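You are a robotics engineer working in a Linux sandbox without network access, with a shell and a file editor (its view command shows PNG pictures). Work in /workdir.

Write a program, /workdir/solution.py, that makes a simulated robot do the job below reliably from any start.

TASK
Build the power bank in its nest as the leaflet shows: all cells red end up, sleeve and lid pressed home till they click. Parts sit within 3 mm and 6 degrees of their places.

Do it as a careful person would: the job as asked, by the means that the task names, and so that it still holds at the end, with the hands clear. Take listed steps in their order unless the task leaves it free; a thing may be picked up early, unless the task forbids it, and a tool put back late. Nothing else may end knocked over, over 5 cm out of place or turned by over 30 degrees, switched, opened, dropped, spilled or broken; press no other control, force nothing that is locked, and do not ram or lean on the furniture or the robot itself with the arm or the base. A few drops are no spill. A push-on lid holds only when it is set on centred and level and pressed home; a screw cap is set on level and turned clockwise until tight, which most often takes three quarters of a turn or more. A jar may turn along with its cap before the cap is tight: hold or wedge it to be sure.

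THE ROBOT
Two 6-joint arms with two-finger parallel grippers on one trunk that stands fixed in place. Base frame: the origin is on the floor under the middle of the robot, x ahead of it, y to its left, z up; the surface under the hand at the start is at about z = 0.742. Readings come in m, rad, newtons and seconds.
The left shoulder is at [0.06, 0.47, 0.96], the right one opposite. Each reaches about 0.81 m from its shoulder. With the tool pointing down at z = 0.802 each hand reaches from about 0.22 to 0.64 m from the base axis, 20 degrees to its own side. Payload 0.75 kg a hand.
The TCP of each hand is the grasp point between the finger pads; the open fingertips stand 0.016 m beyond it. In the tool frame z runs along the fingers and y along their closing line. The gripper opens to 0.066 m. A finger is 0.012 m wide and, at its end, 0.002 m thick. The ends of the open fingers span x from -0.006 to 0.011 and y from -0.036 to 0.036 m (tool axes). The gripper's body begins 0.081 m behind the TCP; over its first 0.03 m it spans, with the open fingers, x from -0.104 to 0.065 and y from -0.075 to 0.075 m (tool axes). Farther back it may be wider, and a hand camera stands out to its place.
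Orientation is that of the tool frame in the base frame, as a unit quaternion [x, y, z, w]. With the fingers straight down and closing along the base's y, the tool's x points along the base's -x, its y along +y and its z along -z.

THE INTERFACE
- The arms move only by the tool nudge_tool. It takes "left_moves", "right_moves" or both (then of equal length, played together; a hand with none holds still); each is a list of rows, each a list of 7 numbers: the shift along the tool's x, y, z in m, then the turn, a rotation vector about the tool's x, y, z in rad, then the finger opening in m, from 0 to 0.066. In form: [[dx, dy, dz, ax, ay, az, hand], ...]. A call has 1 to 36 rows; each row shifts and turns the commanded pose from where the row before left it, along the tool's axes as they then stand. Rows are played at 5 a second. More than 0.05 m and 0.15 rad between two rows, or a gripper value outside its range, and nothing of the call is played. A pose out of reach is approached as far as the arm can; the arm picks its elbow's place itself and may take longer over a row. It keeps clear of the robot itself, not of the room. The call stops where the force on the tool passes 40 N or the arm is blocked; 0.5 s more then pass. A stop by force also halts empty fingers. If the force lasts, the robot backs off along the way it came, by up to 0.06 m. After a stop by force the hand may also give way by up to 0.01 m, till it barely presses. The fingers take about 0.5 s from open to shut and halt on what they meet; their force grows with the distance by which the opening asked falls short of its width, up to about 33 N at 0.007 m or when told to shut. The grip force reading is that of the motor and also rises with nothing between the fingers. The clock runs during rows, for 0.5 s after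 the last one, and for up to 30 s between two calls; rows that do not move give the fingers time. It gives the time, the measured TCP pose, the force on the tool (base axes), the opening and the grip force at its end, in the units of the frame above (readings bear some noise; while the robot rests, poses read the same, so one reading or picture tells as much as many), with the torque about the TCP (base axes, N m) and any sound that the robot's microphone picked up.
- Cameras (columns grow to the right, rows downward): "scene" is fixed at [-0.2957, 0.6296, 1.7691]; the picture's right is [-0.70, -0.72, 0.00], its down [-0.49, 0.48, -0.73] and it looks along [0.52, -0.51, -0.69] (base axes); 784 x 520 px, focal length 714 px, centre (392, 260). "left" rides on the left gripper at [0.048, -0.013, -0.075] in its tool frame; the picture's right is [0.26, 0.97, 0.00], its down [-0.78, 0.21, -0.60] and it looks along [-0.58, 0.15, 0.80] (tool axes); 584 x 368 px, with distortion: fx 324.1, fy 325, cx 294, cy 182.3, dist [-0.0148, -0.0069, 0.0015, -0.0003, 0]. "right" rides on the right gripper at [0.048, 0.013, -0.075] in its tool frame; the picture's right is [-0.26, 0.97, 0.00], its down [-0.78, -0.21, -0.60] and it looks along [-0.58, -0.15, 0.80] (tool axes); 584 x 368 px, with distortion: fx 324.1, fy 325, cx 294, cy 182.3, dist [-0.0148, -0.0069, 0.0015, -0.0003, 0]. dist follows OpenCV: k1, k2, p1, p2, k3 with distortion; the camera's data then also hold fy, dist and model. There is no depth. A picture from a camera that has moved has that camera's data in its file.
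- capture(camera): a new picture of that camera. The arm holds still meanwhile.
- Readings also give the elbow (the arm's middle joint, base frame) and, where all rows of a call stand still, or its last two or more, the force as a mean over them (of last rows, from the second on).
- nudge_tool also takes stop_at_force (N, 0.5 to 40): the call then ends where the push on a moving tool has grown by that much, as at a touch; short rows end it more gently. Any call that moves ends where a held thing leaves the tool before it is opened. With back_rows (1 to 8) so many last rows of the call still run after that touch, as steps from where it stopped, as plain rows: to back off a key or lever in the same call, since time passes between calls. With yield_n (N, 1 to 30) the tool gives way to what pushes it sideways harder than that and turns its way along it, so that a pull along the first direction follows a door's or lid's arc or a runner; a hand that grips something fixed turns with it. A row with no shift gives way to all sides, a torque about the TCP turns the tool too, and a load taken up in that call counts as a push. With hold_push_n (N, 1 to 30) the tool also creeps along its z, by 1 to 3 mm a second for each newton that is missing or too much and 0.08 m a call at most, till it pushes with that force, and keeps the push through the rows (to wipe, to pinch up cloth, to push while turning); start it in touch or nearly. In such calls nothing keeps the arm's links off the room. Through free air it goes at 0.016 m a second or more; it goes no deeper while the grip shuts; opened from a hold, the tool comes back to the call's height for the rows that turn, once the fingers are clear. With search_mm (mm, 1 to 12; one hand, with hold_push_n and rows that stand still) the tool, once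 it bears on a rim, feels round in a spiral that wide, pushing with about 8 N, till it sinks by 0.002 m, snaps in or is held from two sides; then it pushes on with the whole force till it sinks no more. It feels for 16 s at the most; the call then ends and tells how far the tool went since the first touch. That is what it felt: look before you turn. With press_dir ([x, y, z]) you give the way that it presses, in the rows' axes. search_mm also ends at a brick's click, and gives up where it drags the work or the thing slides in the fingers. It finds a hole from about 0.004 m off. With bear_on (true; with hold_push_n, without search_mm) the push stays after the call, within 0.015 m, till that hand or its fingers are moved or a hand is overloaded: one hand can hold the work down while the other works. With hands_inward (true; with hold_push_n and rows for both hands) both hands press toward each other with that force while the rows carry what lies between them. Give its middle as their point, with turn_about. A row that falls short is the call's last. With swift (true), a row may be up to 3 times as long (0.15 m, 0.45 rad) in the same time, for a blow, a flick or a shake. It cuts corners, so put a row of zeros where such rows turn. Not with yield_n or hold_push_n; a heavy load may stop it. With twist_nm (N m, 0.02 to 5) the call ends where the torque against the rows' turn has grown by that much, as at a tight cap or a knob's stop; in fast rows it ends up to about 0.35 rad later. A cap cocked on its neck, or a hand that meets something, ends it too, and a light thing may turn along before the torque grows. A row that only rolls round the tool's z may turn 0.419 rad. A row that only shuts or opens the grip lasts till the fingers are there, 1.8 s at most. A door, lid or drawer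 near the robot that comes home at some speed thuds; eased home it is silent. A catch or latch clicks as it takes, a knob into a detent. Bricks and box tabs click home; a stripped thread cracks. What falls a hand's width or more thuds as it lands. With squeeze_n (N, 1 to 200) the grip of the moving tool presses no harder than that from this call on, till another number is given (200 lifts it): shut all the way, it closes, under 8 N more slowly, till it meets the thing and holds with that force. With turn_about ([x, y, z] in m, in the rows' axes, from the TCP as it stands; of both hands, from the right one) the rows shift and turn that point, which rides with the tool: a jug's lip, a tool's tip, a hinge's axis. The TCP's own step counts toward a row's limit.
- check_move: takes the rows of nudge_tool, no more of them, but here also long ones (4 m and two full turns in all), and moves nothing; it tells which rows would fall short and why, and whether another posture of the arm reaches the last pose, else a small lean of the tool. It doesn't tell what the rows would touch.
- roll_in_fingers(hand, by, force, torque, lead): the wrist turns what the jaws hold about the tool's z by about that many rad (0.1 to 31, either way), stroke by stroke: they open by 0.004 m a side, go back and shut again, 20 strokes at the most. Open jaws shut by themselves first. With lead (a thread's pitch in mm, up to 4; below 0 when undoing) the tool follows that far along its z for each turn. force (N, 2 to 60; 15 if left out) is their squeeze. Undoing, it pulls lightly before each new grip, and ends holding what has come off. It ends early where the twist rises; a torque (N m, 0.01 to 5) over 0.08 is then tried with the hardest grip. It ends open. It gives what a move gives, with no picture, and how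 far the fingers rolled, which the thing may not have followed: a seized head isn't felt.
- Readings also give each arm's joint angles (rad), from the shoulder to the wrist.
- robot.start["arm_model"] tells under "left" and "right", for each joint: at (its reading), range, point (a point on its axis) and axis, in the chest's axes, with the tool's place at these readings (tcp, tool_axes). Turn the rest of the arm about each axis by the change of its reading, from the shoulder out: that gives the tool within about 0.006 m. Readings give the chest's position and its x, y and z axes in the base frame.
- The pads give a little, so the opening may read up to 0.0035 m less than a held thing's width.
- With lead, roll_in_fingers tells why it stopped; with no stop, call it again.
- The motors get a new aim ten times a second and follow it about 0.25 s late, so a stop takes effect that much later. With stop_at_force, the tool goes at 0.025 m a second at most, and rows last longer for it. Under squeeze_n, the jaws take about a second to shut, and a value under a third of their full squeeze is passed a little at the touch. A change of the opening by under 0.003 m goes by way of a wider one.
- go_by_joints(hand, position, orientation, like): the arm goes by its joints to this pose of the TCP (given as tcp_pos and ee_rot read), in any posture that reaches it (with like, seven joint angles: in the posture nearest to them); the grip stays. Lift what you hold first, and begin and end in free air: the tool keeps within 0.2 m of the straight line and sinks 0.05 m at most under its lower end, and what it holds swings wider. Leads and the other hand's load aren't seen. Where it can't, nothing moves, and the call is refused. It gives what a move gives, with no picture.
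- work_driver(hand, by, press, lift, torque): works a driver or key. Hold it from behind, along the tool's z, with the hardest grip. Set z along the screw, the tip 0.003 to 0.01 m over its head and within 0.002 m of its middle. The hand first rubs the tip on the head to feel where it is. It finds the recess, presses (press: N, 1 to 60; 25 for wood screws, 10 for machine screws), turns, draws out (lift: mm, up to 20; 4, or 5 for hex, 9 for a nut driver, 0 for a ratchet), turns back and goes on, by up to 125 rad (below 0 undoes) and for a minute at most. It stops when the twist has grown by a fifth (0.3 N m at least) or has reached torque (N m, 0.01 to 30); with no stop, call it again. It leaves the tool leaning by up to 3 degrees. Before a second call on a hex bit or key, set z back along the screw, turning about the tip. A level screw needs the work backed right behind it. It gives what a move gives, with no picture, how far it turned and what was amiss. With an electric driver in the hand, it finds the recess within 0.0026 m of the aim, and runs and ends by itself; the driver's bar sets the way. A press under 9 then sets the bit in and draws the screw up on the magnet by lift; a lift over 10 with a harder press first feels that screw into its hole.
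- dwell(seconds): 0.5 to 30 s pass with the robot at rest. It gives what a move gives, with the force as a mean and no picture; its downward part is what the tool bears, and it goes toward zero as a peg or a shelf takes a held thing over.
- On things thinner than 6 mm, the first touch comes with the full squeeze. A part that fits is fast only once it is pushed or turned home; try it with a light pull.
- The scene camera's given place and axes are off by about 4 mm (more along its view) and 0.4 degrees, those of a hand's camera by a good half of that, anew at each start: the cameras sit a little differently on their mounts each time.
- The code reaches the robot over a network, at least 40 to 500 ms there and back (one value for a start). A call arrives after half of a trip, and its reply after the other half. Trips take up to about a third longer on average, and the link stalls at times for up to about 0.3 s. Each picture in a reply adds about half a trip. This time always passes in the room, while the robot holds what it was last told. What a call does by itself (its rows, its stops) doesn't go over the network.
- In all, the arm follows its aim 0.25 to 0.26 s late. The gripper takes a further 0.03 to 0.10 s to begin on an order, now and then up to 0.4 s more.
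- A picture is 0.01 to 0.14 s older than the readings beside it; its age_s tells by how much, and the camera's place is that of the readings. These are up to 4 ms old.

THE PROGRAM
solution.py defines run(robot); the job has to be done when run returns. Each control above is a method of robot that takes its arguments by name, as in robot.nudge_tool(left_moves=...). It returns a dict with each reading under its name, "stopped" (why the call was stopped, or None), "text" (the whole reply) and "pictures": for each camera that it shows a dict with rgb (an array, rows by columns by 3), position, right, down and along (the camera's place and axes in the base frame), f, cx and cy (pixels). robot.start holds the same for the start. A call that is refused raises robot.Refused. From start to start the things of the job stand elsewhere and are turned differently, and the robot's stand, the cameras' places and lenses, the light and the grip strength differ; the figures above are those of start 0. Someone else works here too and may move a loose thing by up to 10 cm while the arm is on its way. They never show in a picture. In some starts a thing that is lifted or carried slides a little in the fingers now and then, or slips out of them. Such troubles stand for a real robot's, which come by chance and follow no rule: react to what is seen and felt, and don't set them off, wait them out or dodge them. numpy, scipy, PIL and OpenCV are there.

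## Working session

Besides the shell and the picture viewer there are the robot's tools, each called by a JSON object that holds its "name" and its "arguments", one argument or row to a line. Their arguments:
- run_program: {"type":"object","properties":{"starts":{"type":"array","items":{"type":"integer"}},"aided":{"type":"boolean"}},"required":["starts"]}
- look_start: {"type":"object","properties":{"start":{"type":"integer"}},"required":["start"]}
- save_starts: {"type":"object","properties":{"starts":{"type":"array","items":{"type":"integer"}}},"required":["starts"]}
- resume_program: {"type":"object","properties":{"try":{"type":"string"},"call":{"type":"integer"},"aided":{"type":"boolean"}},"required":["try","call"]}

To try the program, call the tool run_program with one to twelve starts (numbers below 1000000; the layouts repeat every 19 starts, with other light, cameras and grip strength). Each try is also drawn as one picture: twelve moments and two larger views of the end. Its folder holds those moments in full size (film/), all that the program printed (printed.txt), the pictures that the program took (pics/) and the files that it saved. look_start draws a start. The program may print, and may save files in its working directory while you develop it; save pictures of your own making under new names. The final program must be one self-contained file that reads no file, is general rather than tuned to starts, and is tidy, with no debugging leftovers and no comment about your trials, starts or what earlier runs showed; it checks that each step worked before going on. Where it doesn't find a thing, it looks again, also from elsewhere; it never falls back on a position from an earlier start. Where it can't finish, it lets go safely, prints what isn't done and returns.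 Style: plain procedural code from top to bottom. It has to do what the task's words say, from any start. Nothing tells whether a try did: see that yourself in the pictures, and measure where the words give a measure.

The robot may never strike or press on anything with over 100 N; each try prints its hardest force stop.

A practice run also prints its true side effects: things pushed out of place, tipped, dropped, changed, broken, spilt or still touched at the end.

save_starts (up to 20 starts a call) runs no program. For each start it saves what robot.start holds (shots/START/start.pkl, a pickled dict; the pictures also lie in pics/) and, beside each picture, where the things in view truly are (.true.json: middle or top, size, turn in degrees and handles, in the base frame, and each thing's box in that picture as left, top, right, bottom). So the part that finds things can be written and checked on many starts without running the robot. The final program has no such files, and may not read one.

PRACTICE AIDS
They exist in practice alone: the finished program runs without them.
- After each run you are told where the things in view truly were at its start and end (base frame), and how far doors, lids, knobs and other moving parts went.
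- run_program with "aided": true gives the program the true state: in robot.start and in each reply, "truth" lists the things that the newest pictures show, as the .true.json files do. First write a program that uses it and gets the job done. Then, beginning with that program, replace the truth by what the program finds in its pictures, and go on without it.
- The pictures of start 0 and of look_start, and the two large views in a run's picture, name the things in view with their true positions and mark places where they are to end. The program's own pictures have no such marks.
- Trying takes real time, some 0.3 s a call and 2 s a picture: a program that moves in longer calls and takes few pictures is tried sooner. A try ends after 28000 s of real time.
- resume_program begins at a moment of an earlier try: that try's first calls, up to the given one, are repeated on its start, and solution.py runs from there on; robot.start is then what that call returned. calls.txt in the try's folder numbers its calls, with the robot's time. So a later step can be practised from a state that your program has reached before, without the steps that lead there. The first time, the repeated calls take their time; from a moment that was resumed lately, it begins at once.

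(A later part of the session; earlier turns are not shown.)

View /tmp/check_a.png

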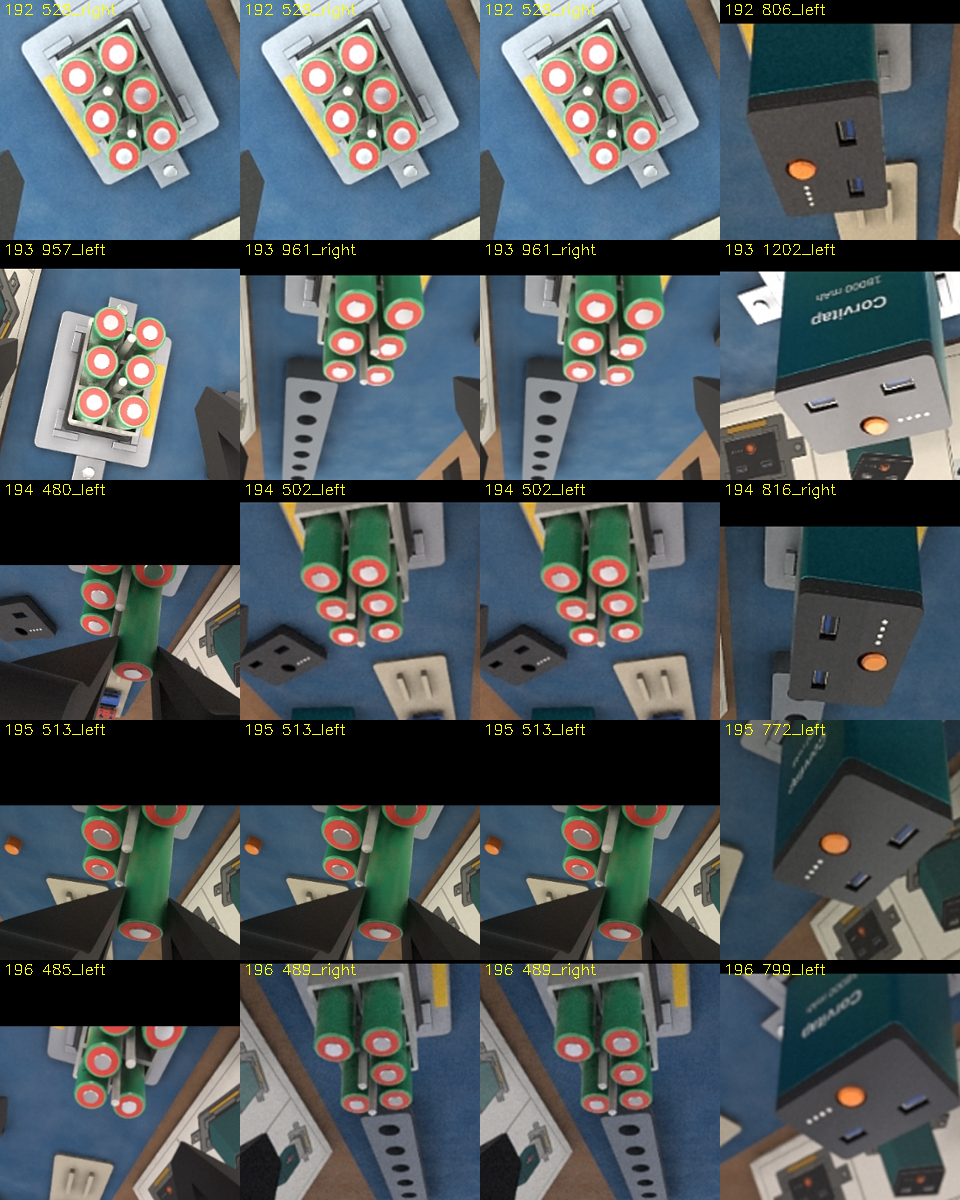

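View /tmp/check_b.png

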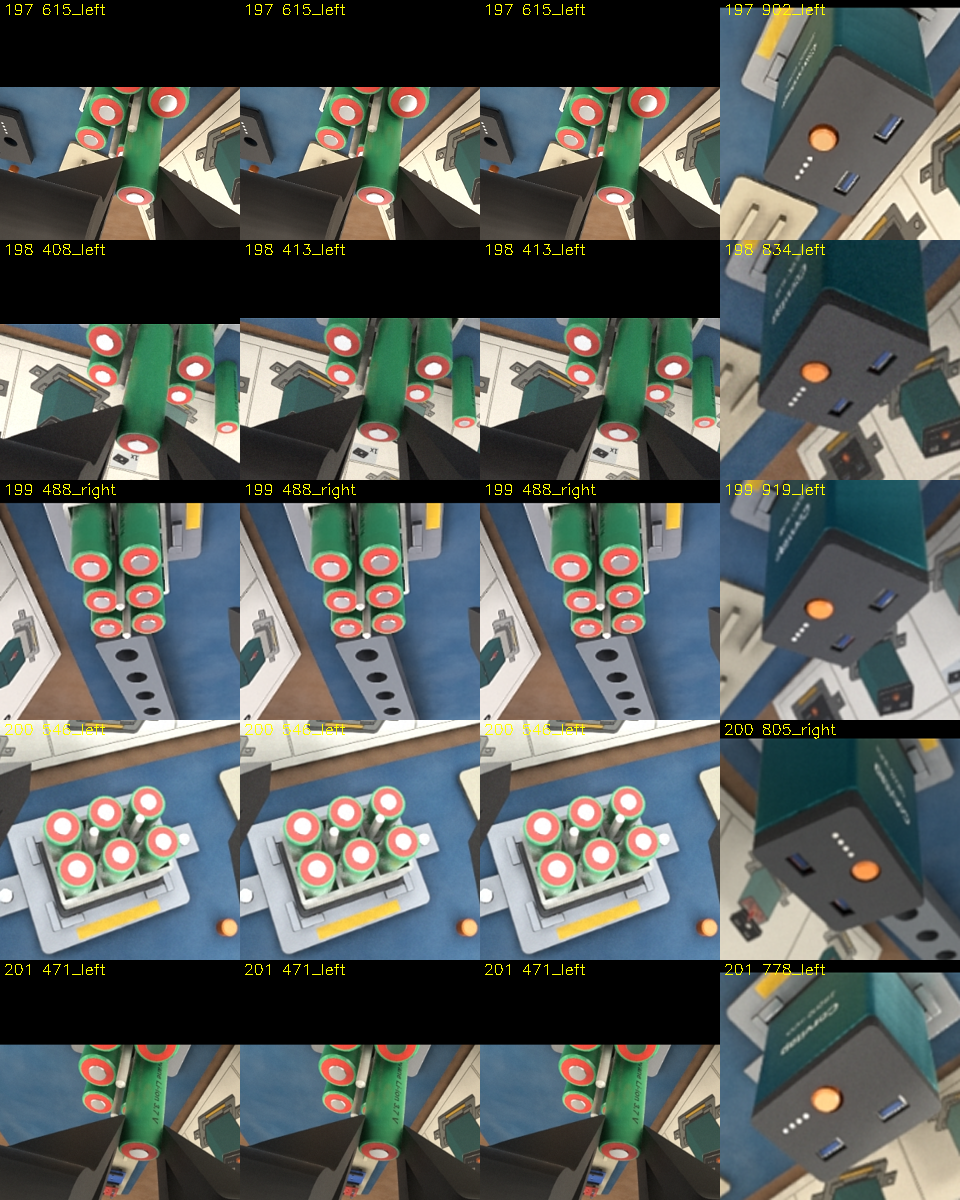

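```bash
cd /workdir && sed -n 2280,2442p solution.py; grep -n -i "stripe\|yellow\|folds" solution.py | head -50
```

```text
ORDER = ("cap", "green", "cage", *["cell"] * 6, "blue", "red", "button", "sleeve", "lid")
LATCHING = ("sleeve", "lid")
MOST_LEGS = 24
TIP_OVERS = ((0.55, 2), (0.72, 2), (0.72, 15), (0.82, 28), (0.85, 42))  # share of the steepest lean, and drop in mm


def begin(robot):
    """The records of both arms and of all things. Each camera's mount is trued up on its own fingers."""
    names = [name for kind in KINDS for name in ([f"cell {k + 1}" for k in range(6)] if kind == "cell" else [kind])]
    job = Record(robot=robot, reply=robot.start, arms={}, things=[], clicks=0, pops=0, setbacks=0,
                 faced=[], hints=[], followed=[], dice=np.random.default_rng(0),
                 spread=block_diag(ARM_SPREAD, ARM_SPREAD, np.zeros((6 * len(names) + 6,) * 2)),
                 mat=np.zeros(GROUND.shape[:2], bool), unseen=np.ones(GROUND.shape[:2]))
    for k, name in enumerate(names + ["leaflet"]):
        sort = name.split()[0]
        job.things.append(Record(name=name, kind=sort, pose=None, holder=None, built=False, fallen=False,
                                 snagged=False, slot=48 + 6 * k,
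                                 **vars(KINDS.get(sort) or kind(leaflet_shape(), "pale"))))
    job.named = {thing.name: thing for thing in job.things}
    for k, hand in enumerate(HANDS):
        joints = joints_read(robot.start, hand)
        mount = inv(tool_at(hand, joints)) @ view_of(robot.start["pictures"][hand]).stated
        job.arms[hand] = Record(hand=hand, slot=24 * k, joints=joints, zeros=np.zeros(6), mount=mount,
                                stated_mount=mount, base=np.eye(4), wobble=np.zeros(6), aim=joints,
                                aim_known=False, opening=WIDE_OPEN, gap=robot.start[hand + "_opening"],
                                fence=WORK_AREA[1, 0], sticks=False, drag=0)
    for arm in job.arms.values():
        view = take_view(job, arm)
        track(job, view, Record(form=view.jaws, pose=np.eye(4), holder=arm, slot=None, fair=0.6, good=0.6), [])
        arm.tint = finger_tint(view)
    return job


def seats_for(job, sort):
    base, _, entry, lifts = SEATS[sort]
    return [site(job.named[base], offset, entry * MM, lift * MM, lift / 8)
            for offset in free_seats(job, sort) for lift in lifts]


def seat_under(job, thing):
    """The free seat that a part is in or right over, if there is one."""
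    return min((place for place in seats_for(job, thing.kind) if size(miss_of_place(thing, place)[:2]) < 12 * MM),
               key=lambda place: size(miss_of_place(thing, place)[:2]), default=None)


def room_on_mat(job, thing, points):
    """How far points are from the edge of the bare mat, and from all things but this one."""
    def indices(points):
        return np.moveaxis(points[..., :2] - GROUND[0, 0, :2], -1, 0) / PITCH

    free = np.uint8(job.mat)
    taken = np.round(indices(cloud_of(other for other in known(job) if other is not thing))).astype(int)
    free[tuple(np.clip(taken.T, 0, np.array(free.shape) - 1).T)] = 0
    room = cv2.distanceTransform(np.pad(free, 1), cv2.DIST_L2, 5)[1:-1, 1:-1] * PITCH
    return map_coordinates(room, indices(points), order=1)


def spots_for(job, thing, R=np.eye(3), count=12, drop=0.0, cost=0.0):
    """Places on the bare mat, away from the nest, where a thing that is turned by R can be set down or dropped."""
    stance = resting(thing.form, R)
    half = np.abs(apply(stance, thing.form["corners"]))[:, :2].max(axis=0)
    if drop:
        half = np.maximum(half, thing.form["high"][:2]) + 4 * MM + 0.2 * drop
    footprint = np.array(list(itertools.product(*np.linspace(-half, half, 5).T, [0])))
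    points, yaws = GROUND[job.mat], np.arange(0, 360 / (thing.folds if R[2, 2] == 1 else 1), 30) * DEG
    spots = np.c_[np.repeat(points[:, :2], len(yaws), axis=0), np.tile(yaws, len(points))]
    room = room_on_mat(job, thing, laid_out(spots, footprint)).min(axis=1).reshape(-1, len(yaws))
    away = np.linalg.norm(points - job.named["nest"].pose[:3, 3], axis=1, keepdims=True) - size(half)
    costs = 3 * np.maximum(1 - room / (45 * MM), 0) + 3 * np.maximum(1 - away / 0.14, 0)
    scores = (room > 14 * MM) * (away > 70 * MM) * (away < 0.39) / (1 + costs + 5 * np.abs(points[:, 1:2]))
    return [site(None, level(points[k], yaws[i]) @ stance, drop, drop, cost + costs[k, i])
            for k in best_apart(points * (1, 1, 0), scores.mean(axis=1), 45 * MM, count)
            for i in np.flatnonzero(scores[k])]


def tip_overs(job, thing):
    """Places where a part that has fallen over is let go leaning, so that it falls upright."""
    axis, half = ((1, 0, 0), thing.width / 2) if on_its_side(thing) else ((0, 1, 0), thing.form["high"][0])
    steepest = np.array(axis) * np.arctan2(half, thing.height / 2)
    return [place for rank, (share, drop) in enumerate(TIP_OVERS) for side in (SIDES if thing.folds == 1 else (1,))
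            for place in spots_for(job, thing, turn(side * share * steepest), 4, drop * MM, 2 + 2 * rank)]


def on_nest(job, thing):
    local = apply(inv(job.named["nest"].pose) @ pose_of(thing), thing.cloud)
    return (np.abs(local[:, :2]) < (52 * MM, 45 * MM)).all(axis=1).any()


def way_for(job, thing, to_seat, obstacles=None):
    """The next leg toward a thing's seat, or else toward a spot where it stands upright and out of the way."""
    upright, lying = spots_for(job, thing), []
    if is_lying(thing) and thing.kind == "cell":
        lying = spots_for(job, thing, LYING[:3, :3])
    elif by_its_wall(thing):
        upside_down = spots_for(job, thing, about_y(np.pi), 6, cost=2 * RELAY_COST)
        to_seat, upright = False, upright + tip_overs(job, thing) + upside_down
    elif is_lying(thing):
        to_seat, upright = False, upright + tip_overs(job, thing)
        angles = (90, -90) if thing.height > 5 * MM else (180,)
        lying = [place for angle in angles for place in spots_for(job, thing, about_y(angle * DEG), 6)]
    goals, spots = (seats_for(job, thing.kind), upright + lying) if to_seat else (upright, lying)
    if not goals:
        return None
    best = None
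    for rank, lean in enumerate([np.eye(4), *leans_for(thing)]):
        if not best or best.cost > RELAY_COST * (1 + rank + is_lying(thing)):
            leg = plan(job, thing, goals, spots, obstacles or known(job), lean)
            if leg:
                leg.cost += RELAY_COST * (min(rank, 0.5) if is_lying(thing) else rank)
            best = cheapest([best, leg])
    return best and Record(**vars(best), thing=thing, to_seat=to_seat)


def way_back(thing):
    """The leg that puts a held thing back where it came from."""
    return Record(arm=thing.holder, thing=thing, spin=np.eye(4), place=site(None, thing.origin, 2 * MM, 2 * MM))


def way_down(job, thing):
    return way_for(job, thing, False) or way_back(thing)


def hindrance(job, leg):
    """The loose thing that is most in the way of the hand on this leg."""
    def room(other):
        jaws, cloud = jaws_shape(round(opening_for(leg.thing) / MM)), cloud_of([other])
        return min(distance_to(form, T, cloud) for form in (HAND, jaws) for T in (leg.thing.pose @ leg.grip, leg.tool))

    return min((other for other in loose_things(job) if other is not leg.thing), key=room, default=None)


def cheapest(legs):
    return min(filter(None, legs), key=lambda leg: leg.cost, default=None)


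def next_leg(job, sort):
    """What to move next so that a thing of this sort gets built in."""
    for thing in known(job):
        if thing.holder:
            to_seat = thing.kind == sort and job.setbacks % 2 == 0
            return to_seat and way_for(job, thing, True) or way_down(job, thing)
    loose = loose_things(job)
    astray = [thing for thing in loose if is_lying(thing) or on_nest(job, thing)]
    leg = cheapest(way_for(job, thing, thing.kind == sort) for thing in astray)
    if leg:
        return leg
    wanted = [thing for thing in loose if thing.kind == sort]
    leg = cheapest(way_for(job, thing, True) for thing in wanted)
    if not leg or leg.cost > 2 * RELAY_COST:
        fixed = [thing for thing in known(job) if thing.built or not thing.width]
        free = cheapest(way_for(job, thing, True, fixed) for thing in wanted)
        if free and (not leg or leg.cost > free.cost + RELAY_COST):
            return way_for(job, hindrance(job, free), False) or leg
    return leg


def sits_in(thing, T, place):
    """Whether a thing at T is down in its seat."""
    local = inv(pose_at(place)) @ T
    height, tilt = {"cell": (5, 6), "button": (2, 7), "sleeve": (8, 3), "lid": (3.2, 3)}.get(thing.kind, (2, 2.5))
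    middle = apply(local, thing.form["middle"]) - thing.form["middle"]
    return size(middle[:2]) < 2.5 * MM and middle[2] < height * MM and tilt_of(local) < tilt * DEG
291:    """The nest's origin is the middle of its plate's top; the yellow stripe lies toward -y."""
423:def kind(form, colour, width=0, height=0, tips=(), folds=1, fair=0.6, good=0.75, foot=(-0.5, 1), marks=()):
425:    heights `tips`. It looks the same after 1 / `folds` of a turn. A fit needs a support of `fair` where
429:                  tips=np.array(tips) * MM, folds=folds, fair=fair, good=good, foot=np.array(foot) * MM, marks=marks)
438:    "nest": kind(nest_shape(), "grey", good=0.7, foot=(6.4, 0.5), marks=dots("yellow", (-20, 0, 20), (-40.4,), 0)),
439:    "stand": kind(stand_shape(), "grey", folds=2, good=0.87),
745:    if thing.folds == ROUND:
1069:    return thing.folds < ROUND and (abs(thing.pose[1, 1]) < 0.7 if thing.holder else abs(thing.pose[2, 1]) > 0.7)
1217:    return np.array([level((0, 0, 0), k * 2 * np.pi / thing.folds) for k in range(thing.folds)])
1242:    offsets = (0,) if thing.folds == ROUND else (-30, 30) if thing.snagged else range(-24, 25, 8)
1311:    if thing.holder or thing.folds == ROUND and not is_lying(thing):
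1315:        return [shallow @ pose(R=about_z(spin * DEG)) for spin in ((0, 5, -5) if thing.folds == ROUND else (0,))]
1385:    "yellow": ((36, 0.25, 0.35), (66, 1, 9)),
1470:    elif thing.fallen and thing.folds < ROUND:
1518:    turns = 2 * np.pi / (thing.folds if abs(stance[2, 2]) > 0.99 else 1 if thing.fallen else 2)
1615:    eighths = range(-7 if thing.folds == 1 else 0, 9)
1616:    turns = [(0, k) for k in eighths] + [(k, 0) for k in eighths if k % 8 and thing.folds < ROUND]
1659:    poses = [T @ middle @ pose(R=turn(np.pi * axis)) @ inv(middle) for axis in np.eye(3)[:3 if thing.folds == 1 else 1]]
1677:    plain = 0.62 if thing.height < 15 * MM and thing.folds < ROUND else 0.5
1803:              for yaw in (0, np.pi)[other is thing:3 - min(other.folds, 2)]]
1828:            has_rivals = thing.width and thing.folds < ROUND and not is_lying(thing)
1857:    if thing and (not thing.ends_seen or is_lying(thing) and thing.height < 50 * MM and thing.folds < ROUND):
2063:    middle, across = pose(UP * thing.height / 2), 2 if thing.folds == ROUND or on_its_side(thing) else 1
2069:    squared = unit(axis * ((1, 0, 1) if thing.folds == ROUND else (0, 1, 0)))
2345:    points, yaws = GROUND[job.mat], np.arange(0, 360 / (thing.folds if R[2, 2] == 1 else 1), 30) * DEG
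2360:    return [place for rank, (share, drop) in enumerate(TIP_OVERS) for side in (SIDES if thing.folds == 1 else (1,))
```

```bash
cd /workdir && ls; ls *.md notes* 2>/dev/null; grep -n -i "yellow\|stripe\|either way\|half turn\|180" *.md 2>/dev/null | head -20; ls runs/096_start193/pics | grep png | sort -n | tr '\n' ' '
```

```text
bak
dev
pics
runs
shots
solution.py
src
start0
v
000_left.png 000_right.png 000_scene.png 001_left.png 002_right.png 009_left.png 014_left.png 018_left.png 022_left.png 026_left.png 030_left.png 036_right.png 040_right.png 044_right.png 047_right.png 051_right.png 055_right.png 060_left.png 066_right.png 071_left.png 075_left.png 079_left.png 084_right.png 088_right.png 097_right.png 101_right.png 104_right.png 116_right.png 121_left.png 124_left.png 141_left.png 145_left.png 148_left.png 164_left.png 169_left.png 172_left.png 192_left.png 195_left.png 199_left.png 220_left.png 223_left.png 227_left.png 238_left.png 242_left.png 245_left.png 254_left.png 259_left.png 262_left.png 280_left.png 283_left.png 286_left.png 297_left.png 300_left.png 303_left.png 316_left.png 320_left.png 323_left.png 336_left.png 341_left.png 344_left.png 358_left.png 362_left.png 365_left.png 383_left.png 387_left.png 390_left.png 393_left.png 403_left.png 407_left.png 410_left.png 427_left.png 432_right.png 435_right.png 444_right.png 447_right.png 450_right.png 454_right.png 479_right.png 482_right.png 485_right.png 494_right.png 497_right.png 500_right.png 504_right.png 507_right.png 512_right.png 517_left.png 520_left.png 523_left.png 527_right.png 531_left.png 534_left.png 539_right.png 543_left.png 546_left.png 560_left.png 563_left.png 567_left.png 568_left.png 578_left.png 581_left.png 585_right.png 590_right.png 595_left.png 599_right.png 602_right.png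 617_right.png 620_right.png 623_right.png 629_right.png 645_right.png 653_right.png 667_right.png 671_right.png 684_right.png 687_right.png 690_right.png 703_right.png 706_right.png 709_right.png 714_right.png 744_right.png 748_left.png 751_left.png 761_left.png 764_left.png 767_left.png 770_left.png 786_left.png 789_left.png 793_left.png 807_left.png 810_left.png 813_left.png 817_left.png 829_left.png 832_left.png 836_left.png 845_left.png 849_left.png 852_left.png 856_left.png 868_left.png 872_right.png 877_left.png 880_left.png 888_left.png 892_left.png 895_left.png 898_left.png 916_left.png 921_left.png 924_left.png 935_left.png 938_left.png 941_left.png 944_left.png 957_left.png 961_right.png 964_right.png 967_right.png 976_right.png 979_right.png 982_right.png 986_right.png 998_right.png 1001_right.png 1004_right.png 1014_right.png 1017_right.png 1020_right.png 1024_right.png 1034_right.png 1037_right.png 1040_right.png 1049_right.png 1052_right.png 1055_right.png 1059_right.png 1071_right.png 1074_right.png 1077_right.png 1081_right.png 1091_right.png 1094_right.png 1097_right.png 1103_right.png 1136_right.png 1139_right.png 1142_right.png 1151_right.png 1154_right.png 1157_right.png 1164_right.png 1177_right.png 1180_right.png 1202_left.png 
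```

```bash
cd /workdir && sed -n 420,475p solution.py; sed -n 1205,1238p solution.py; grep -n "def site" -A12 solution.py; grep -n "def free_seats" -A14 solution.py; grep -n "SEATS" solution.py; grep -n "symmetries\|def turns_of" solution.py
```

```text
             + solid(0, -470, 350, 150, 0, 820, 915))


def kind(form, colour, width=0, height=0, tips=(), folds=1, fair=0.6, good=0.75, foot=(-0.5, 1), marks=()):
    """A part's body has this `width` and `height`, and is gripped with the fingertips at one of the
    heights `tips`. It looks the same after 1 / `folds` of a turn. A fit needs a support of `fair` where
    the thing is expected, and of `good` elsewhere. `foot` is its likely height over the mat with the
    doubt of that, and `marks` are points of a telling colour."""
    return Record(form=form, cloud=cloud_on(form), colour=colour, width=width * MM, height=height * MM,
                  tips=np.array(tips) * MM, folds=folds, fair=fair, good=good, foot=np.array(foot) * MM, marks=marks)


def dots(colour, xs, ys, z):
    return [(colour, np.array([(x, y, z) for x in xs for y in ys]) * MM)]


ROUND = 24
KINDS = {
    "nest": kind(nest_shape(), "grey", good=0.7, foot=(6.4, 0.5), marks=dots("yellow", (-20, 0, 20), (-40.4,), 0)),
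    "stand": kind(stand_shape(), "grey", folds=2, good=0.87),
    "cage": kind(cage_shape(), "grey", 46, 36, (18,), 2, good=0.82),
    "lid": kind(lid_shape(), "dark", 54, 13, (5.5,), fair=0.5),
    "green": kind(green_shape(), "green", 45.6, 1.6, (-1.5,), 2, foot=(12, 4)),
    "blue": kind(blue_shape(), "blue", 44, 1.6, (-3, 0, -1.5), 2, good=0.68, foot=(13, 4)),
    "red": kind(red_shape(), "red", 44, 1.6, (-2.5, 0, -1.5), foot=(12, 4)),
    "sleeve": kind(sleeve_shape(), "teal", 54, 79.4, (55, 35), 2, good=0.65),
    "cap": kind(cap_shape(), "dark", 54, 13, (2.5, 4.5), 2, fair=0.42, good=0.62),
    "cell": kind(cell_shape(), "green", 18.3, 65, (52, 44, 34, 16), ROUND, fair=0.5, good=0.66, foot=(1.5, 3),
                 marks=dots("red", (-4.2, 4.2), (-4.2, 4.2), 64.5)),
    "button": kind(button_shape(), "orange", 12, 11.5, (4,), ROUND, fair=0.5, good=0.66),
}
SEATS = {  # what a part sits on and where; over that, the heights of the first touch and of letting go; in mm
    "cap": ("nest", (0, 0, 0.2), 3.5, (0,)),
    "green": ("cap", (0, 0, 7.8), 5.2, (6.5, 8, 9.5, 11, 13, 15)),
    "cage": ("cap", (0, 0, 9.4), 3.6, (0,)),
    "cell": ("cage", (0, 0, 0.9), 35, (10, 14, 18, 22, 26)),
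    "blue": ("cage", (0, 0, 67.4), 13, (2.5,)),
    "red": ("cage", (0, 0, 74.1), 5.4, (1.8,)),
    "button": ("red", (*SWITCH, 3.65), 3.7, (1.2,)),
    "sleeve": ("cap", (0, 0, 7), 85, (2,)),
    "lid": ("sleeve", (0, 0, 75.4), 7, (2.5,)),
}


# ----------------------------------------------------------------------------
# Kinematics. Joints: waist, shoulder, elbow, forearm roll, wrist bend, wrist roll.
# ----------------------------------------------------------------------------

HANDS = ("left", "right")
SHOULDER = {"left": np.array([0.06, 0.47, 0.96]), "right": np.array([0.06, -0.47, 0.96])}
UPPER_ARM, FOREARM, WRIST_TO_TCP, ELBOW_CRANK = 0.30594, 0.3, 0.1997, 0.1974
LOWEST = np.array([-3.054, -1.815, 0.1974, -3.054, -1.832, -3.054])
HIGHEST = np.array([3.054, 1.2217, 3.106, 3.054, 2.199, 3.054])


def about_y(a):

def site(base, offset, entry=0.0, lift=0.0, cost=0.0):
    """A place for a thing: an offset from another thing, or a pose if `base` is None. The thing
    first meets something at `entry` above the place, and it is let go at `lift` above it."""
    return Record(base=base, offset=offset, entry=entry, lift=lift, cost=cost)


def pose_at(place):
    return place.base.pose @ place.offset if place.base else place.offset


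def spins_of(thing):
    return np.array([level((0, 0, 0), k * 2 * np.pi / thing.folds) for k in range(thing.folds)])


def is_lying(thing):
    """Whether a thing is not upright; for a held one, whether it was picked up so."""
    return thing.lay if thing.holder else tilt_of(thing.pose) > 0.5


def is_thin(thing):
    """Whether a thing is so thin that, to pick it off the table, the fingertips have to touch that."""
    return thing.height < 5 * MM


def cell_grips(thing):
    """The camera sees a cell swing in the fingers only if it does not look along it."""
    for (rank, height), tilt, flip in itertools.product(enumerate(thing.tips), range(0, 181, 10), (0, np.pi)):
        R = about_y(np.pi - tilt * DEG) @ about_z(flip)
        grip = pose(UP * (height + 4 * MM) - R @ (TIP - 4 * MM * UP), R)
        yield grip, 0.5 * rank + 2 * max(1 - abs(apply(grip, (48 * MM, 0, -75 * MM))[0]) / (25 * MM), 0)


def upright_grips(thing):
1206:def site(base, offset, entry=0.0, lift=0.0, cost=0.0):
1207-    """A place for a thing: an offset from another thing, or a pose if `base` is None. The thing
1208-    first meets something at `entry` above the place, and it is let go at `lift` above it."""
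1209-    return Record(base=base, offset=offset, entry=entry, lift=lift, cost=cost)
1210-
1211-
1212-def pose_at(place):
1213-    return place.base.pose @ place.offset if place.base else place.offset
1214-
1215-
1216-def spins_of(thing):
1217-    return np.array([level((0, 0, 0), k * 2 * np.pi / thing.folds) for k in range(thing.folds)])
1218-
1663:def free_seats(job, sort):
1664-    """The seats that wait for a part of this sort, as offsets from what it is to sit on."""
1665-    base, (x, y, z) = job.named[SEATS[sort][0]], SEATS[sort][1]
1666-    if base.pose is None or base.width and not base.built:
1667-        return []
1668-    offsets = [pose(np.array([*xy, z]) * MM) for xy in (POCKETS if sort == "cell" else [(x, y)])]
1669-    taken = [apply(inv(base.pose), thing.pose[:3, 3]) for thing in job.things if thing.built and thing.kind == sort]
1670-    return [offset for offset in offsets if all(size(offset[:3, 3] - point) > 10 * MM for point in taken)]
1671-
1672-
1673-def proposals(job, view, thing):
1674-    """Good fits of a thing in this picture, each with its rough pose; those that fall a little short are
1675-    kept as hints. A fallen thing may also be in its seat; only its best fit is given, and rather a flat one."""
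1676-    blinds, fits = blinds_for(job, view), []
1677-    plain = 0.62 if thing.height < 15 * MM and thing.folds < ROUND else 0.5
451:SEATS = {  # what a part sits on and where; over that, the heights of the first touch and of letting go; in mm
1665:    base, (x, y, z) = job.named[SEATS[sort][0]], SEATS[sort][1]
1684:            rough += [(0.3, job.named[SEATS[thing.kind][0]].pose @ offset) for offset in free_seats(job, thing.kind)]
2315:    base, _, entry, lifts = SEATS[sort]
```

```bash
cd /workdir && python - <<'EOF'
import cv2, numpy as np
a=[cv2.imread(f'runs/096_start193/pics/{n}.png') for n in ('1202_left','1059_right','1081_right','001_left')]
a=[cv2.resize(i,None,fx=1.3,fy=1.3,interpolation=cv2.INTER_CUBIC) for i in a]
cv2.imwrite('/tmp/o193.png',np.vstack([np.hstack(a[:2]),np.hstack(a[2:])]))
EOF
ls runs | tail -70 | tr '\n' ' '
```

```text
078_start152 078_start153 078_start167 079_start153 080_start154 080_start155 080_start156 080_start157 080_start158 080_start159 081_start160 081_start161 081_start162 081_start163 081_start164 081_start165 082_start162 083_start162 084_start162 085_start162 086_start162 087_start162 088_start168 088_start169 088_start170 088_start181 088_start182 088_start183 089_start171 089_start172 089_start173 089_start174 089_start175 089_start176 091_start1 091_start2 091_start3 092_start1 092_start4 092_start5 092_start6 093_start171 094_start177 094_start178 094_start179 094_start180 094_start184 094_start185 094_start186 094_start187 094_start188 094_start189 094_start190 094_start191 095_start10 095_start185 095_start2 095_start5 095_start7 095_start9 096_start192 096_start193 096_start194 096_start195 096_start196 096_start197 096_start198 096_start199 096_start200 096_start201 
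```

View /tmp/o193.png

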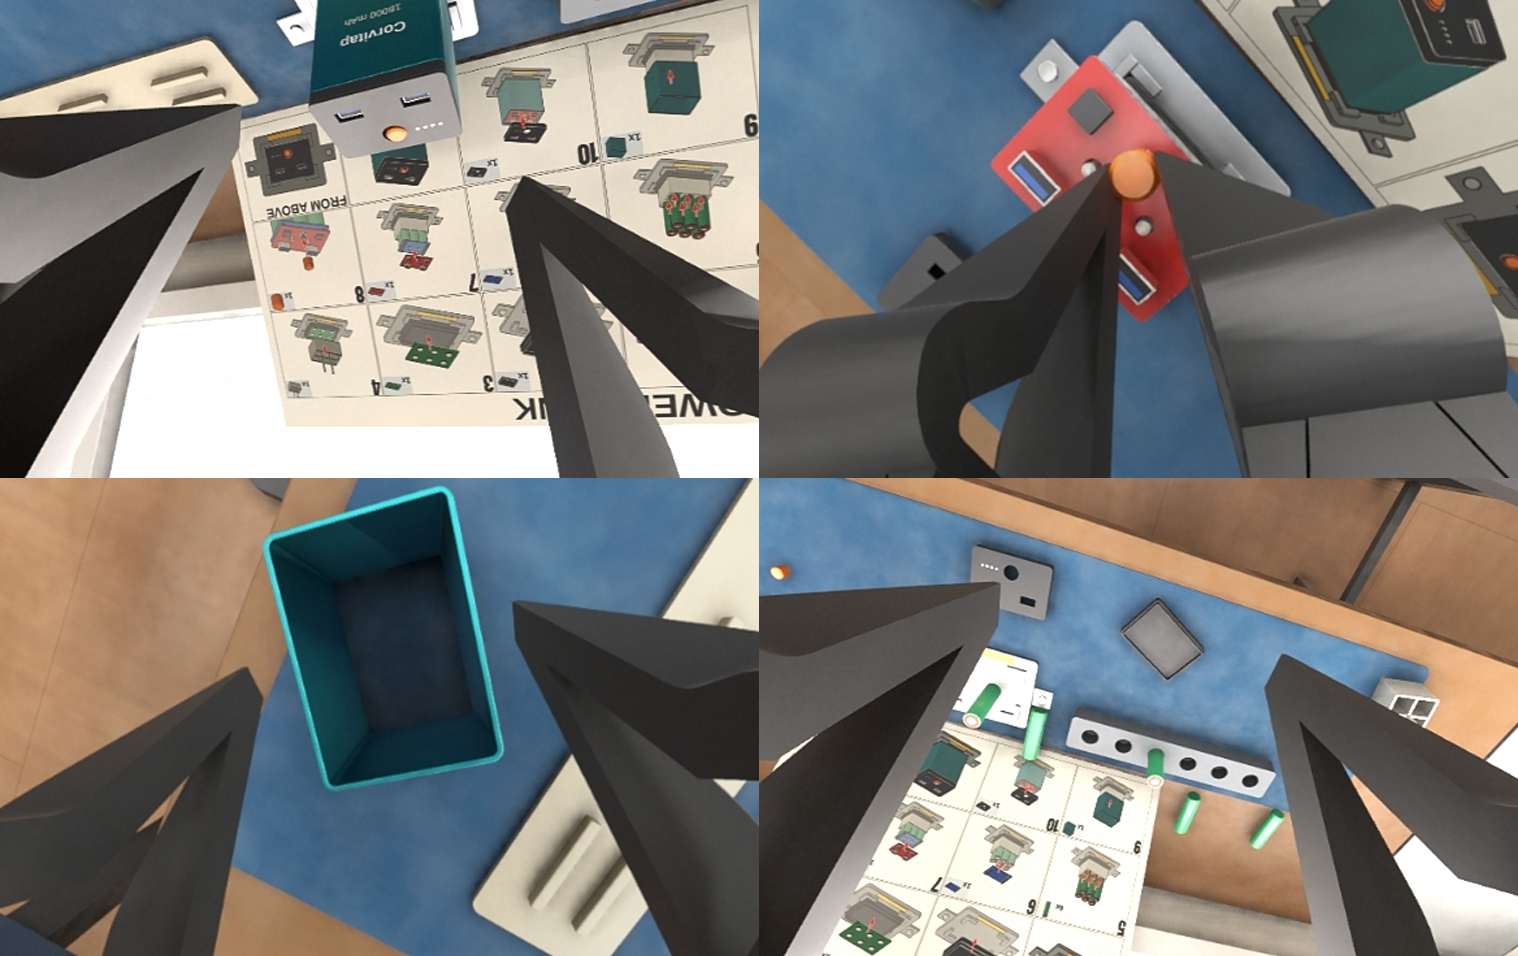

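```bash
cd /workdir && sed -n 2443,2520p solution.py; sed -n 2626,2645p solution.py; sed -n 2685,2708p solution.py; sed -n 1673,1712p solution.py; sed -n 1795,1900p solution.py; grep -n "spins_of" solution.py
```

```text
def face_top(job, thing):
    return face(job, middle_of(thing) + thing.form["middle"][2] * UP, 0.17 + thing.form["radius"], thing)


def inspect(job, arm, thing, place):
    """Makes sure that a thing sits in its seat: it has to fit the picture there about as well as
    anywhere near. If in doubt, it is looked at from a second and a third side."""
    snug = free_axes(thing, pose_at(place), (0.6, 0.6, 0.3), 0.3, 0.8)
    for _ in range(3):
        view = look(job, arm, [*landmarks(job, place), thing])
        blinds, free_fit = blinds_for(job, view, thing), view.fits[thing.name]
        if thing.kind == "cell" and confirmed(view, thing) and red_end_seen(view, thing.pose, blinds) == False:
            turn_ends(job, thing)
            raise Trouble("the cell is the wrong way up")
        fits = filter(None, (free_fit, locate(view, thing.form, pose_at(place), 2 * snug, blinds)))
        if thing.built or confirmed(view, thing) and any(
                fit.support > free_fit.support - 0.04 and sits_in(thing, fit.pose, place) for fit in fits):
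            believe_on(job, thing, place.base, place.offset, snug)
            track(job, view, thing, blinds)
            thing.built, thing.seat = True, place
            return
        doubt(job, thing, free_axes(thing, thing.pose, 1.5, 2, 2))
        arm = face_top(job, thing) or arm
    raise Trouble(f"the {thing.kind} does not sit in its place")


def hangs_by_its_rim(thing):
    """Whether a tall part has slid so far down in the fingers that they are about to lose it."""
    return thing.kind in ("cage", "sleeve") and not thing.lay and apply(inv(thing.pose), TIP)[2] > thing.height - 6 * MM


def carry(job, leg):
    thing, arm = leg.thing, leg.arm
    if not thing.holder:
        pick_up(job, arm, thing, leg.grip)
        leg = way_back(thing) if hangs_by_its_rim(thing) else way_for(job, thing, leg.to_seat) or leg
    clicks = job.clicks
    try:
        put_down(job, arm, thing, leg.place, leg.spin)
        if leg.place.base and thing.kind == "sleeve":
            press_home(job, arm, clicks, PUSHES[-1])
            if job.clicks == clicks and miss_of_place(thing, leg.place)[2] < -3 * MM:
                raise Trouble("the sleeve does not go down")
    except Trouble:
        if not (job.clicks > clicks and seat_under(job, thing) and grips(arm, thing)):
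            raise
    let_go(job, arm, thing, leg.place)
    thing.built, thing.seat = job.clicks > clicks, leg.place
    if leg.place.base:
        inspect(job, arm, thing, leg.place)
    elif leg.place.lift:
        lose(job, thing)
    elif not confirmed(take_stock(job, arm), thing):
        raise Trouble(f"the {thing.kind} does not stand where it was put")


def settle(job, sort):
    """Sees to a part that has come to lie in its seat, or has caught on its rim; tells whether there is one."""
    for thing in loose_things(job):
        place = thing.kind == sort and not is_lying(thing) and seat_under(job, thing)
        if place and sits_in(thing, thing.pose, place):
            arm = face_top(job, thing)
        elif place and sort == "green":
            way = miss_of_place(thing, place) + 15 * MM * thing.pose[:3, 2]
            arm = slide(job, thing, [unit(way * (1, 1, 0)) * (size(miss_of_place(thing, place)[:2]) + 3 * MM)])
            doubt(job, place.base, spread_of((1, 1, 0.1), (0.1, 0.1, 1)))
            believe_on(job, thing, place.base, place.offset, spread_of(2.5, (3, 3, 2)))
        else:
            continue
        if arm:
            inspect(job, arm, thing, place)
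            return True
    return False


def square_up(job, board, button):
def built_things(job):
    return sorted((thing for thing in job.things if thing.built), key=lambda thing: ORDER.index(thing.kind))


def knocked_off(job):
    """Whether two pictures show that the part that was built in last has left its seat; it is then given up as lost."""
    parts = [thing for thing in job.things if thing.width]
    if not built_things(job) or job.clicks or any(thing.pose is None or thing.holder for thing in parts):
        return False
    top = built_things(job)[-1]
    for _ in range(2):
        arm = face_top(job, top)
        fit = arm and look(job, arm, [job.named["nest"], top]).fits[top.name]
        if not fit or fit.counts or fit.shown < 0.6:
            return False
    top.built, top.fallen = False, True
    lose(job, top)
    return True


def stands_in_nest(job):
    """Whether the bank, judged by its lid, has stayed in its place under the pressing."""
    lid = job.named["lid"]
    for _ in range(3):
        with contextlib.suppress(Trouble):
            arm = face(job, middle_of(lid), 0.25, lid)
            if arm and confirmed(look(job, arm, [job.named["nest"], lid]), lid):
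                local = inv(job.named["nest"].pose) @ lid.pose
                if size(local[:2, 3]) < 3 * MM and size(local[:3, 0] - (1, 0, 0)) + tilt_of(local) < 6 * DEG:
                    return True
    return False


def finish(job):
    """Sets down whatever is still held, and takes both hands away."""
    for arm in job.arms.values():
        for _ in range(3):
            with contextlib.suppress(Trouble):
                get_ready(job)
                if load_of(job, arm):
                    carry(job, way_down(job, load_of(job, arm)))
                park(job, arm)


def proposals(job, view, thing):
    """Good fits of a thing in this picture, each with its rough pose; those that fall a little short are
    kept as hints. A fallen thing may also be in its seat; only its best fit is given, and rather a flat one."""
    blinds, fits = blinds_for(job, view), []
    plain = 0.62 if thing.height < 15 * MM and thing.folds < ROUND else 0.5
    for stances in stances_of(job, thing):
        rough = [(score + 0.1 * thing.fallen * lies_flat(thing, T), T)
                 for stance in stances for score, T in rough_poses(job, view, thing, stance, blinds, 4)
                 if score > 0.3 and not (thing.fallen and (floats(job, thing, T) or overlaps(job, thing, T)))]
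        rough = sorted(rough, key=lambda option: -option[0])[:14]
        if thing.fallen:
            rough += [(0.3, job.named[SEATS[thing.kind][0]].pose @ offset) for offset in free_seats(job, thing.kind)]
        for score, T in [(score, P) for score, T in rough for P in ways_up(thing, T)]:
            good, whole = thing.good, 0.85 if thing.kind == "stand" else 0.6
            if thing.kind == "cell" and tilt_of(T) > 0.5:
                good, whole, T = 0.75, 0.9, end_over_end(thing, T) if red_end_seen(view, T, blinds) == False else T
            elif thing.fallen:
                good = max(good, 0.77 * (tilt_of(T) > 0.5 and thing.kind != "sleeve")) - 0.1 * lies_flat(thing, T)
            fit = first_fit(job, view, thing, T, blinds)
            if not fit or overlaps(job, thing, fit.pose):
                continue
            if thing.fallen and colour_score(view, thing, fit.pose, np.zeros((1, 3)), 60) < plain:
                continue
            if thing.fallen and thing.kind == "sleeve":
                trust = 1 - spill(view, thing, fit.pose)
                fit.support, fit.evidence = fit.support * trust, fit.evidence * trust ** 3
            promise = fit.support - good + 0.15 * min(fit.shown - whole, 0)
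            if fit.support > good and fit.shown > whole:
                fits.append((fit, T, thing))
            elif promise > (-0.05 if thing.kind == "stand" else -0.12) and fit.shown > 0.4:
                job.hints.append(Record(thing=thing, pose=fit.pose, promise=promise + score / 2))
        if fits:
            break
    fits.sort(key=lambda proposal: -proposal[0].evidence - 15 * lies_flat(thing, proposal[1]))
    return fits[:1] if thing.fallen else fits


def discover(job, view):
    """Looks in a picture for all things whose place is not known. Where two would fit, the better fit wins."""
    while True:
    thing.sightings, thing.misses = thing.sightings[-1:], 0


def mistaken(job, view, thing, fit):
    """Whether the thing turned half round, or another of its colour and width, fits the picture better."""
    blinds, spread = blinds_for(job, view, thing), at_rest(thing, thing.pose, 1.5, 1.5)
    rivals = [locate(view, other.form, thing.pose @ level((0, 0, 0), yaw), spread, blinds)
              for other in job.things if (other.colour, other.width) == (thing.colour, thing.width) and not other.built
              for yaw in (0, np.pi)[other is thing:3 - min(other.folds, 2)]]
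    return any(rival.support > fit.support + 0.06 for rival in filter(None, rivals))


def note_ground(job, view):
    """Keeps the maps of where bare mat is, and of where nobody has looked yet or something new lies."""
    points = GROUND.reshape(-1, 3)
    blinds = [(form, T, 4 * MM) for form, T, _ in blinds_for(job, view)]
    away = np.linalg.norm(points - view.pose[:3, 3], axis=1)
    seen = unhidden(view, points, blinds) & (away < 0.5)
    bare = share_of(view, "mat", points[seen, None]) > 0.5
    job.unseen.flat[seen] = np.where(job.mat.flat[seen] & ~bare, 0.5, job.unseen.flat[seen] * away[seen] * 1.2)
    job.mat.flat[seen] = bare
    for thing in loose_things(job):
        if lies_flat(thing, thing.pose):
            job.mat.flat[hidden(thing.form, thing.pose, middle_of(thing) + 3 * UP, points, 8 * MM)] = True


def take_stock(job, arm):
    """One picture of the table: confirms things, forgets those that are not there, and finds new ones."""
    things = [thing for thing in known(job) if thing.kind in ("nest", "stand")] + loose_things(job)
    view = look(job, arm, things)
    for thing in things:
        fit = view.fits[thing.name]
        if fit and fit.shown > 0.6 and in_range(view, thing, middle_of(thing)):
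            has_rivals = thing.width and thing.folds < ROUND and not is_lying(thing)
            if fit.counts and has_rivals and mistaken(job, view, thing, fit):
                thing.misses = 2
            elif fit.counts and fit.support > thing.good - 0.1:
                note_sighting(job, view, thing)
            elif fit.shown > 0.8 and not fit.counts and not thing.built:
                thing.misses += 1
        if thing.misses >= min(len(thing.sightings), 2):
            lose(job, thing)
    discover(job, view)
    note_ground(job, view)
    return view


def camera_toward(target, heading, slant, distance):
    """A camera pose that shows the target in the part of the picture that the fingers leave free."""
    ray = about_z(heading) @ about_y(np.pi - slant) @ UP
    return pose(target - distance * ray, about_z(heading) @ about_y(np.pi - slant - 17 * DEG) @ about_z(np.pi / 2))


def face(job, target, distance, thing=None):
    """Takes a free hand to where its camera sees the target, from a direction not yet tried and, if
    there is one, with nothing in the line of sight; gives its arm."""
    cameras = np.array([camera_toward(target, heading * DEG, slant * DEG, distance * farther)
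                        for heading in range(0, 360, 20) for slant in (8, 22, 36, 50) for farther in (1, 1.3)])
    rays = unit(target - cameras[:, :3, 3])
    shunned = [ray for point, ray in job.faced[-30:] if size(point - target) < 0.04]
    shunned += thing.sightings if thing else []
    costs = sum(3 * np.exp((rays @ ray - 1) / 0.03) for ray in shunned) + np.tile((0, 1), len(rays) // 2)
    if thing and (not thing.ends_seen or is_lying(thing) and thing.height < 50 * MM and thing.folds < ROUND):
        costs = costs + 5 * (np.abs(rays @ thing.pose[:3, 1 if thing.kind == "sleeve" else 2]) < 0.5)
    options = []
    for arm in job.arms.values():
        tools = cameras @ inv(arm.mount)
        effort = 0.3 * np.linalg.norm(motor_angles(arm, tools) - arm.joints, axis=1) + posture_cost(arm, tools)
        options += [(cost, arm, tool, ray) for cost, tool, ray in zip(costs + effort, tools, rays)
                    if np.isfinite(cost) and not load_of(job, arm)]
    cloud, others = cloud_of(known(job)), [other for other in known(job) if other is not thing]
    options.sort(key=lambda option: option[0])
    for blinds, (_, arm, tool, ray) in itertools.product([others, []] if thing else [others], options):
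        eye = (tool @ arm.mount)[:3, 3]
        if (not any(hidden(other.form, pose_of(other), eye, target[None] - 12 * MM * ray, 3 * MM) for other in blinds)
                and room_at(job, arm, motor_angles(arm, tool), cloud) > 25 * MM):
            job.faced.append((target, ray))
            arm.opening = WIDE_OPEN
            travel(job, arm, tool)
            return arm
    return None


def least_seen(job):
    """The patch of open table that most needs a look; on or near the mat, and rather where no mat showed."""
    points = GROUND.reshape(-1, 3)
    for thing in known(job):
        job.unseen.flat[hidden(thing.form, pose_of(thing), middle_of(thing) + 3 * UP, points, 4 * MM)] = 0
    beside_mat = cv2.distanceTransform(np.uint8(~job.mat), cv2.DIST_L2, 3) * PITCH
    aside = np.maximum(np.abs(GROUND[..., 1] - job.named["leaflet"].pose[1, 3]) - 0.4, 0)
    need = job.unseen ** 2 * (3 - 2 * job.mat) / (1 + (beside_mat / 0.06) ** 2 + (aside / 0.04) ** 2)
    inside = within_bounds(job, GROUND)
    return points[(cv2.GaussianBlur(need * inside, (0, 0), 2) * inside).argmax()]


def best_hint(job):
    """The most promising near miss of a thing that is still missing; each place is looked at twice at most."""
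    missing = {thing.kind for thing in job.things if thing.pose is None}
    hints = [hint for hint in job.hints
             if hint.thing.kind in missing and within_bounds(job, hint.pose[:3, 3])
             and sum(size(point - hint.pose[:3, 3]) < 0.04 for point in job.followed) < 2
             and not overlaps(job, hint.thing, hint.pose)]
    return max(hints, key=lambda hint: hint.promise + (hint.thing.kind == "stand"), default=None)


def look_at(job, target, distance, thing=None):
1216:def spins_of(thing):
1332:    spins, cloud = spins_of(thing), cloud_of(other for other in obstacles if other is not thing)
```

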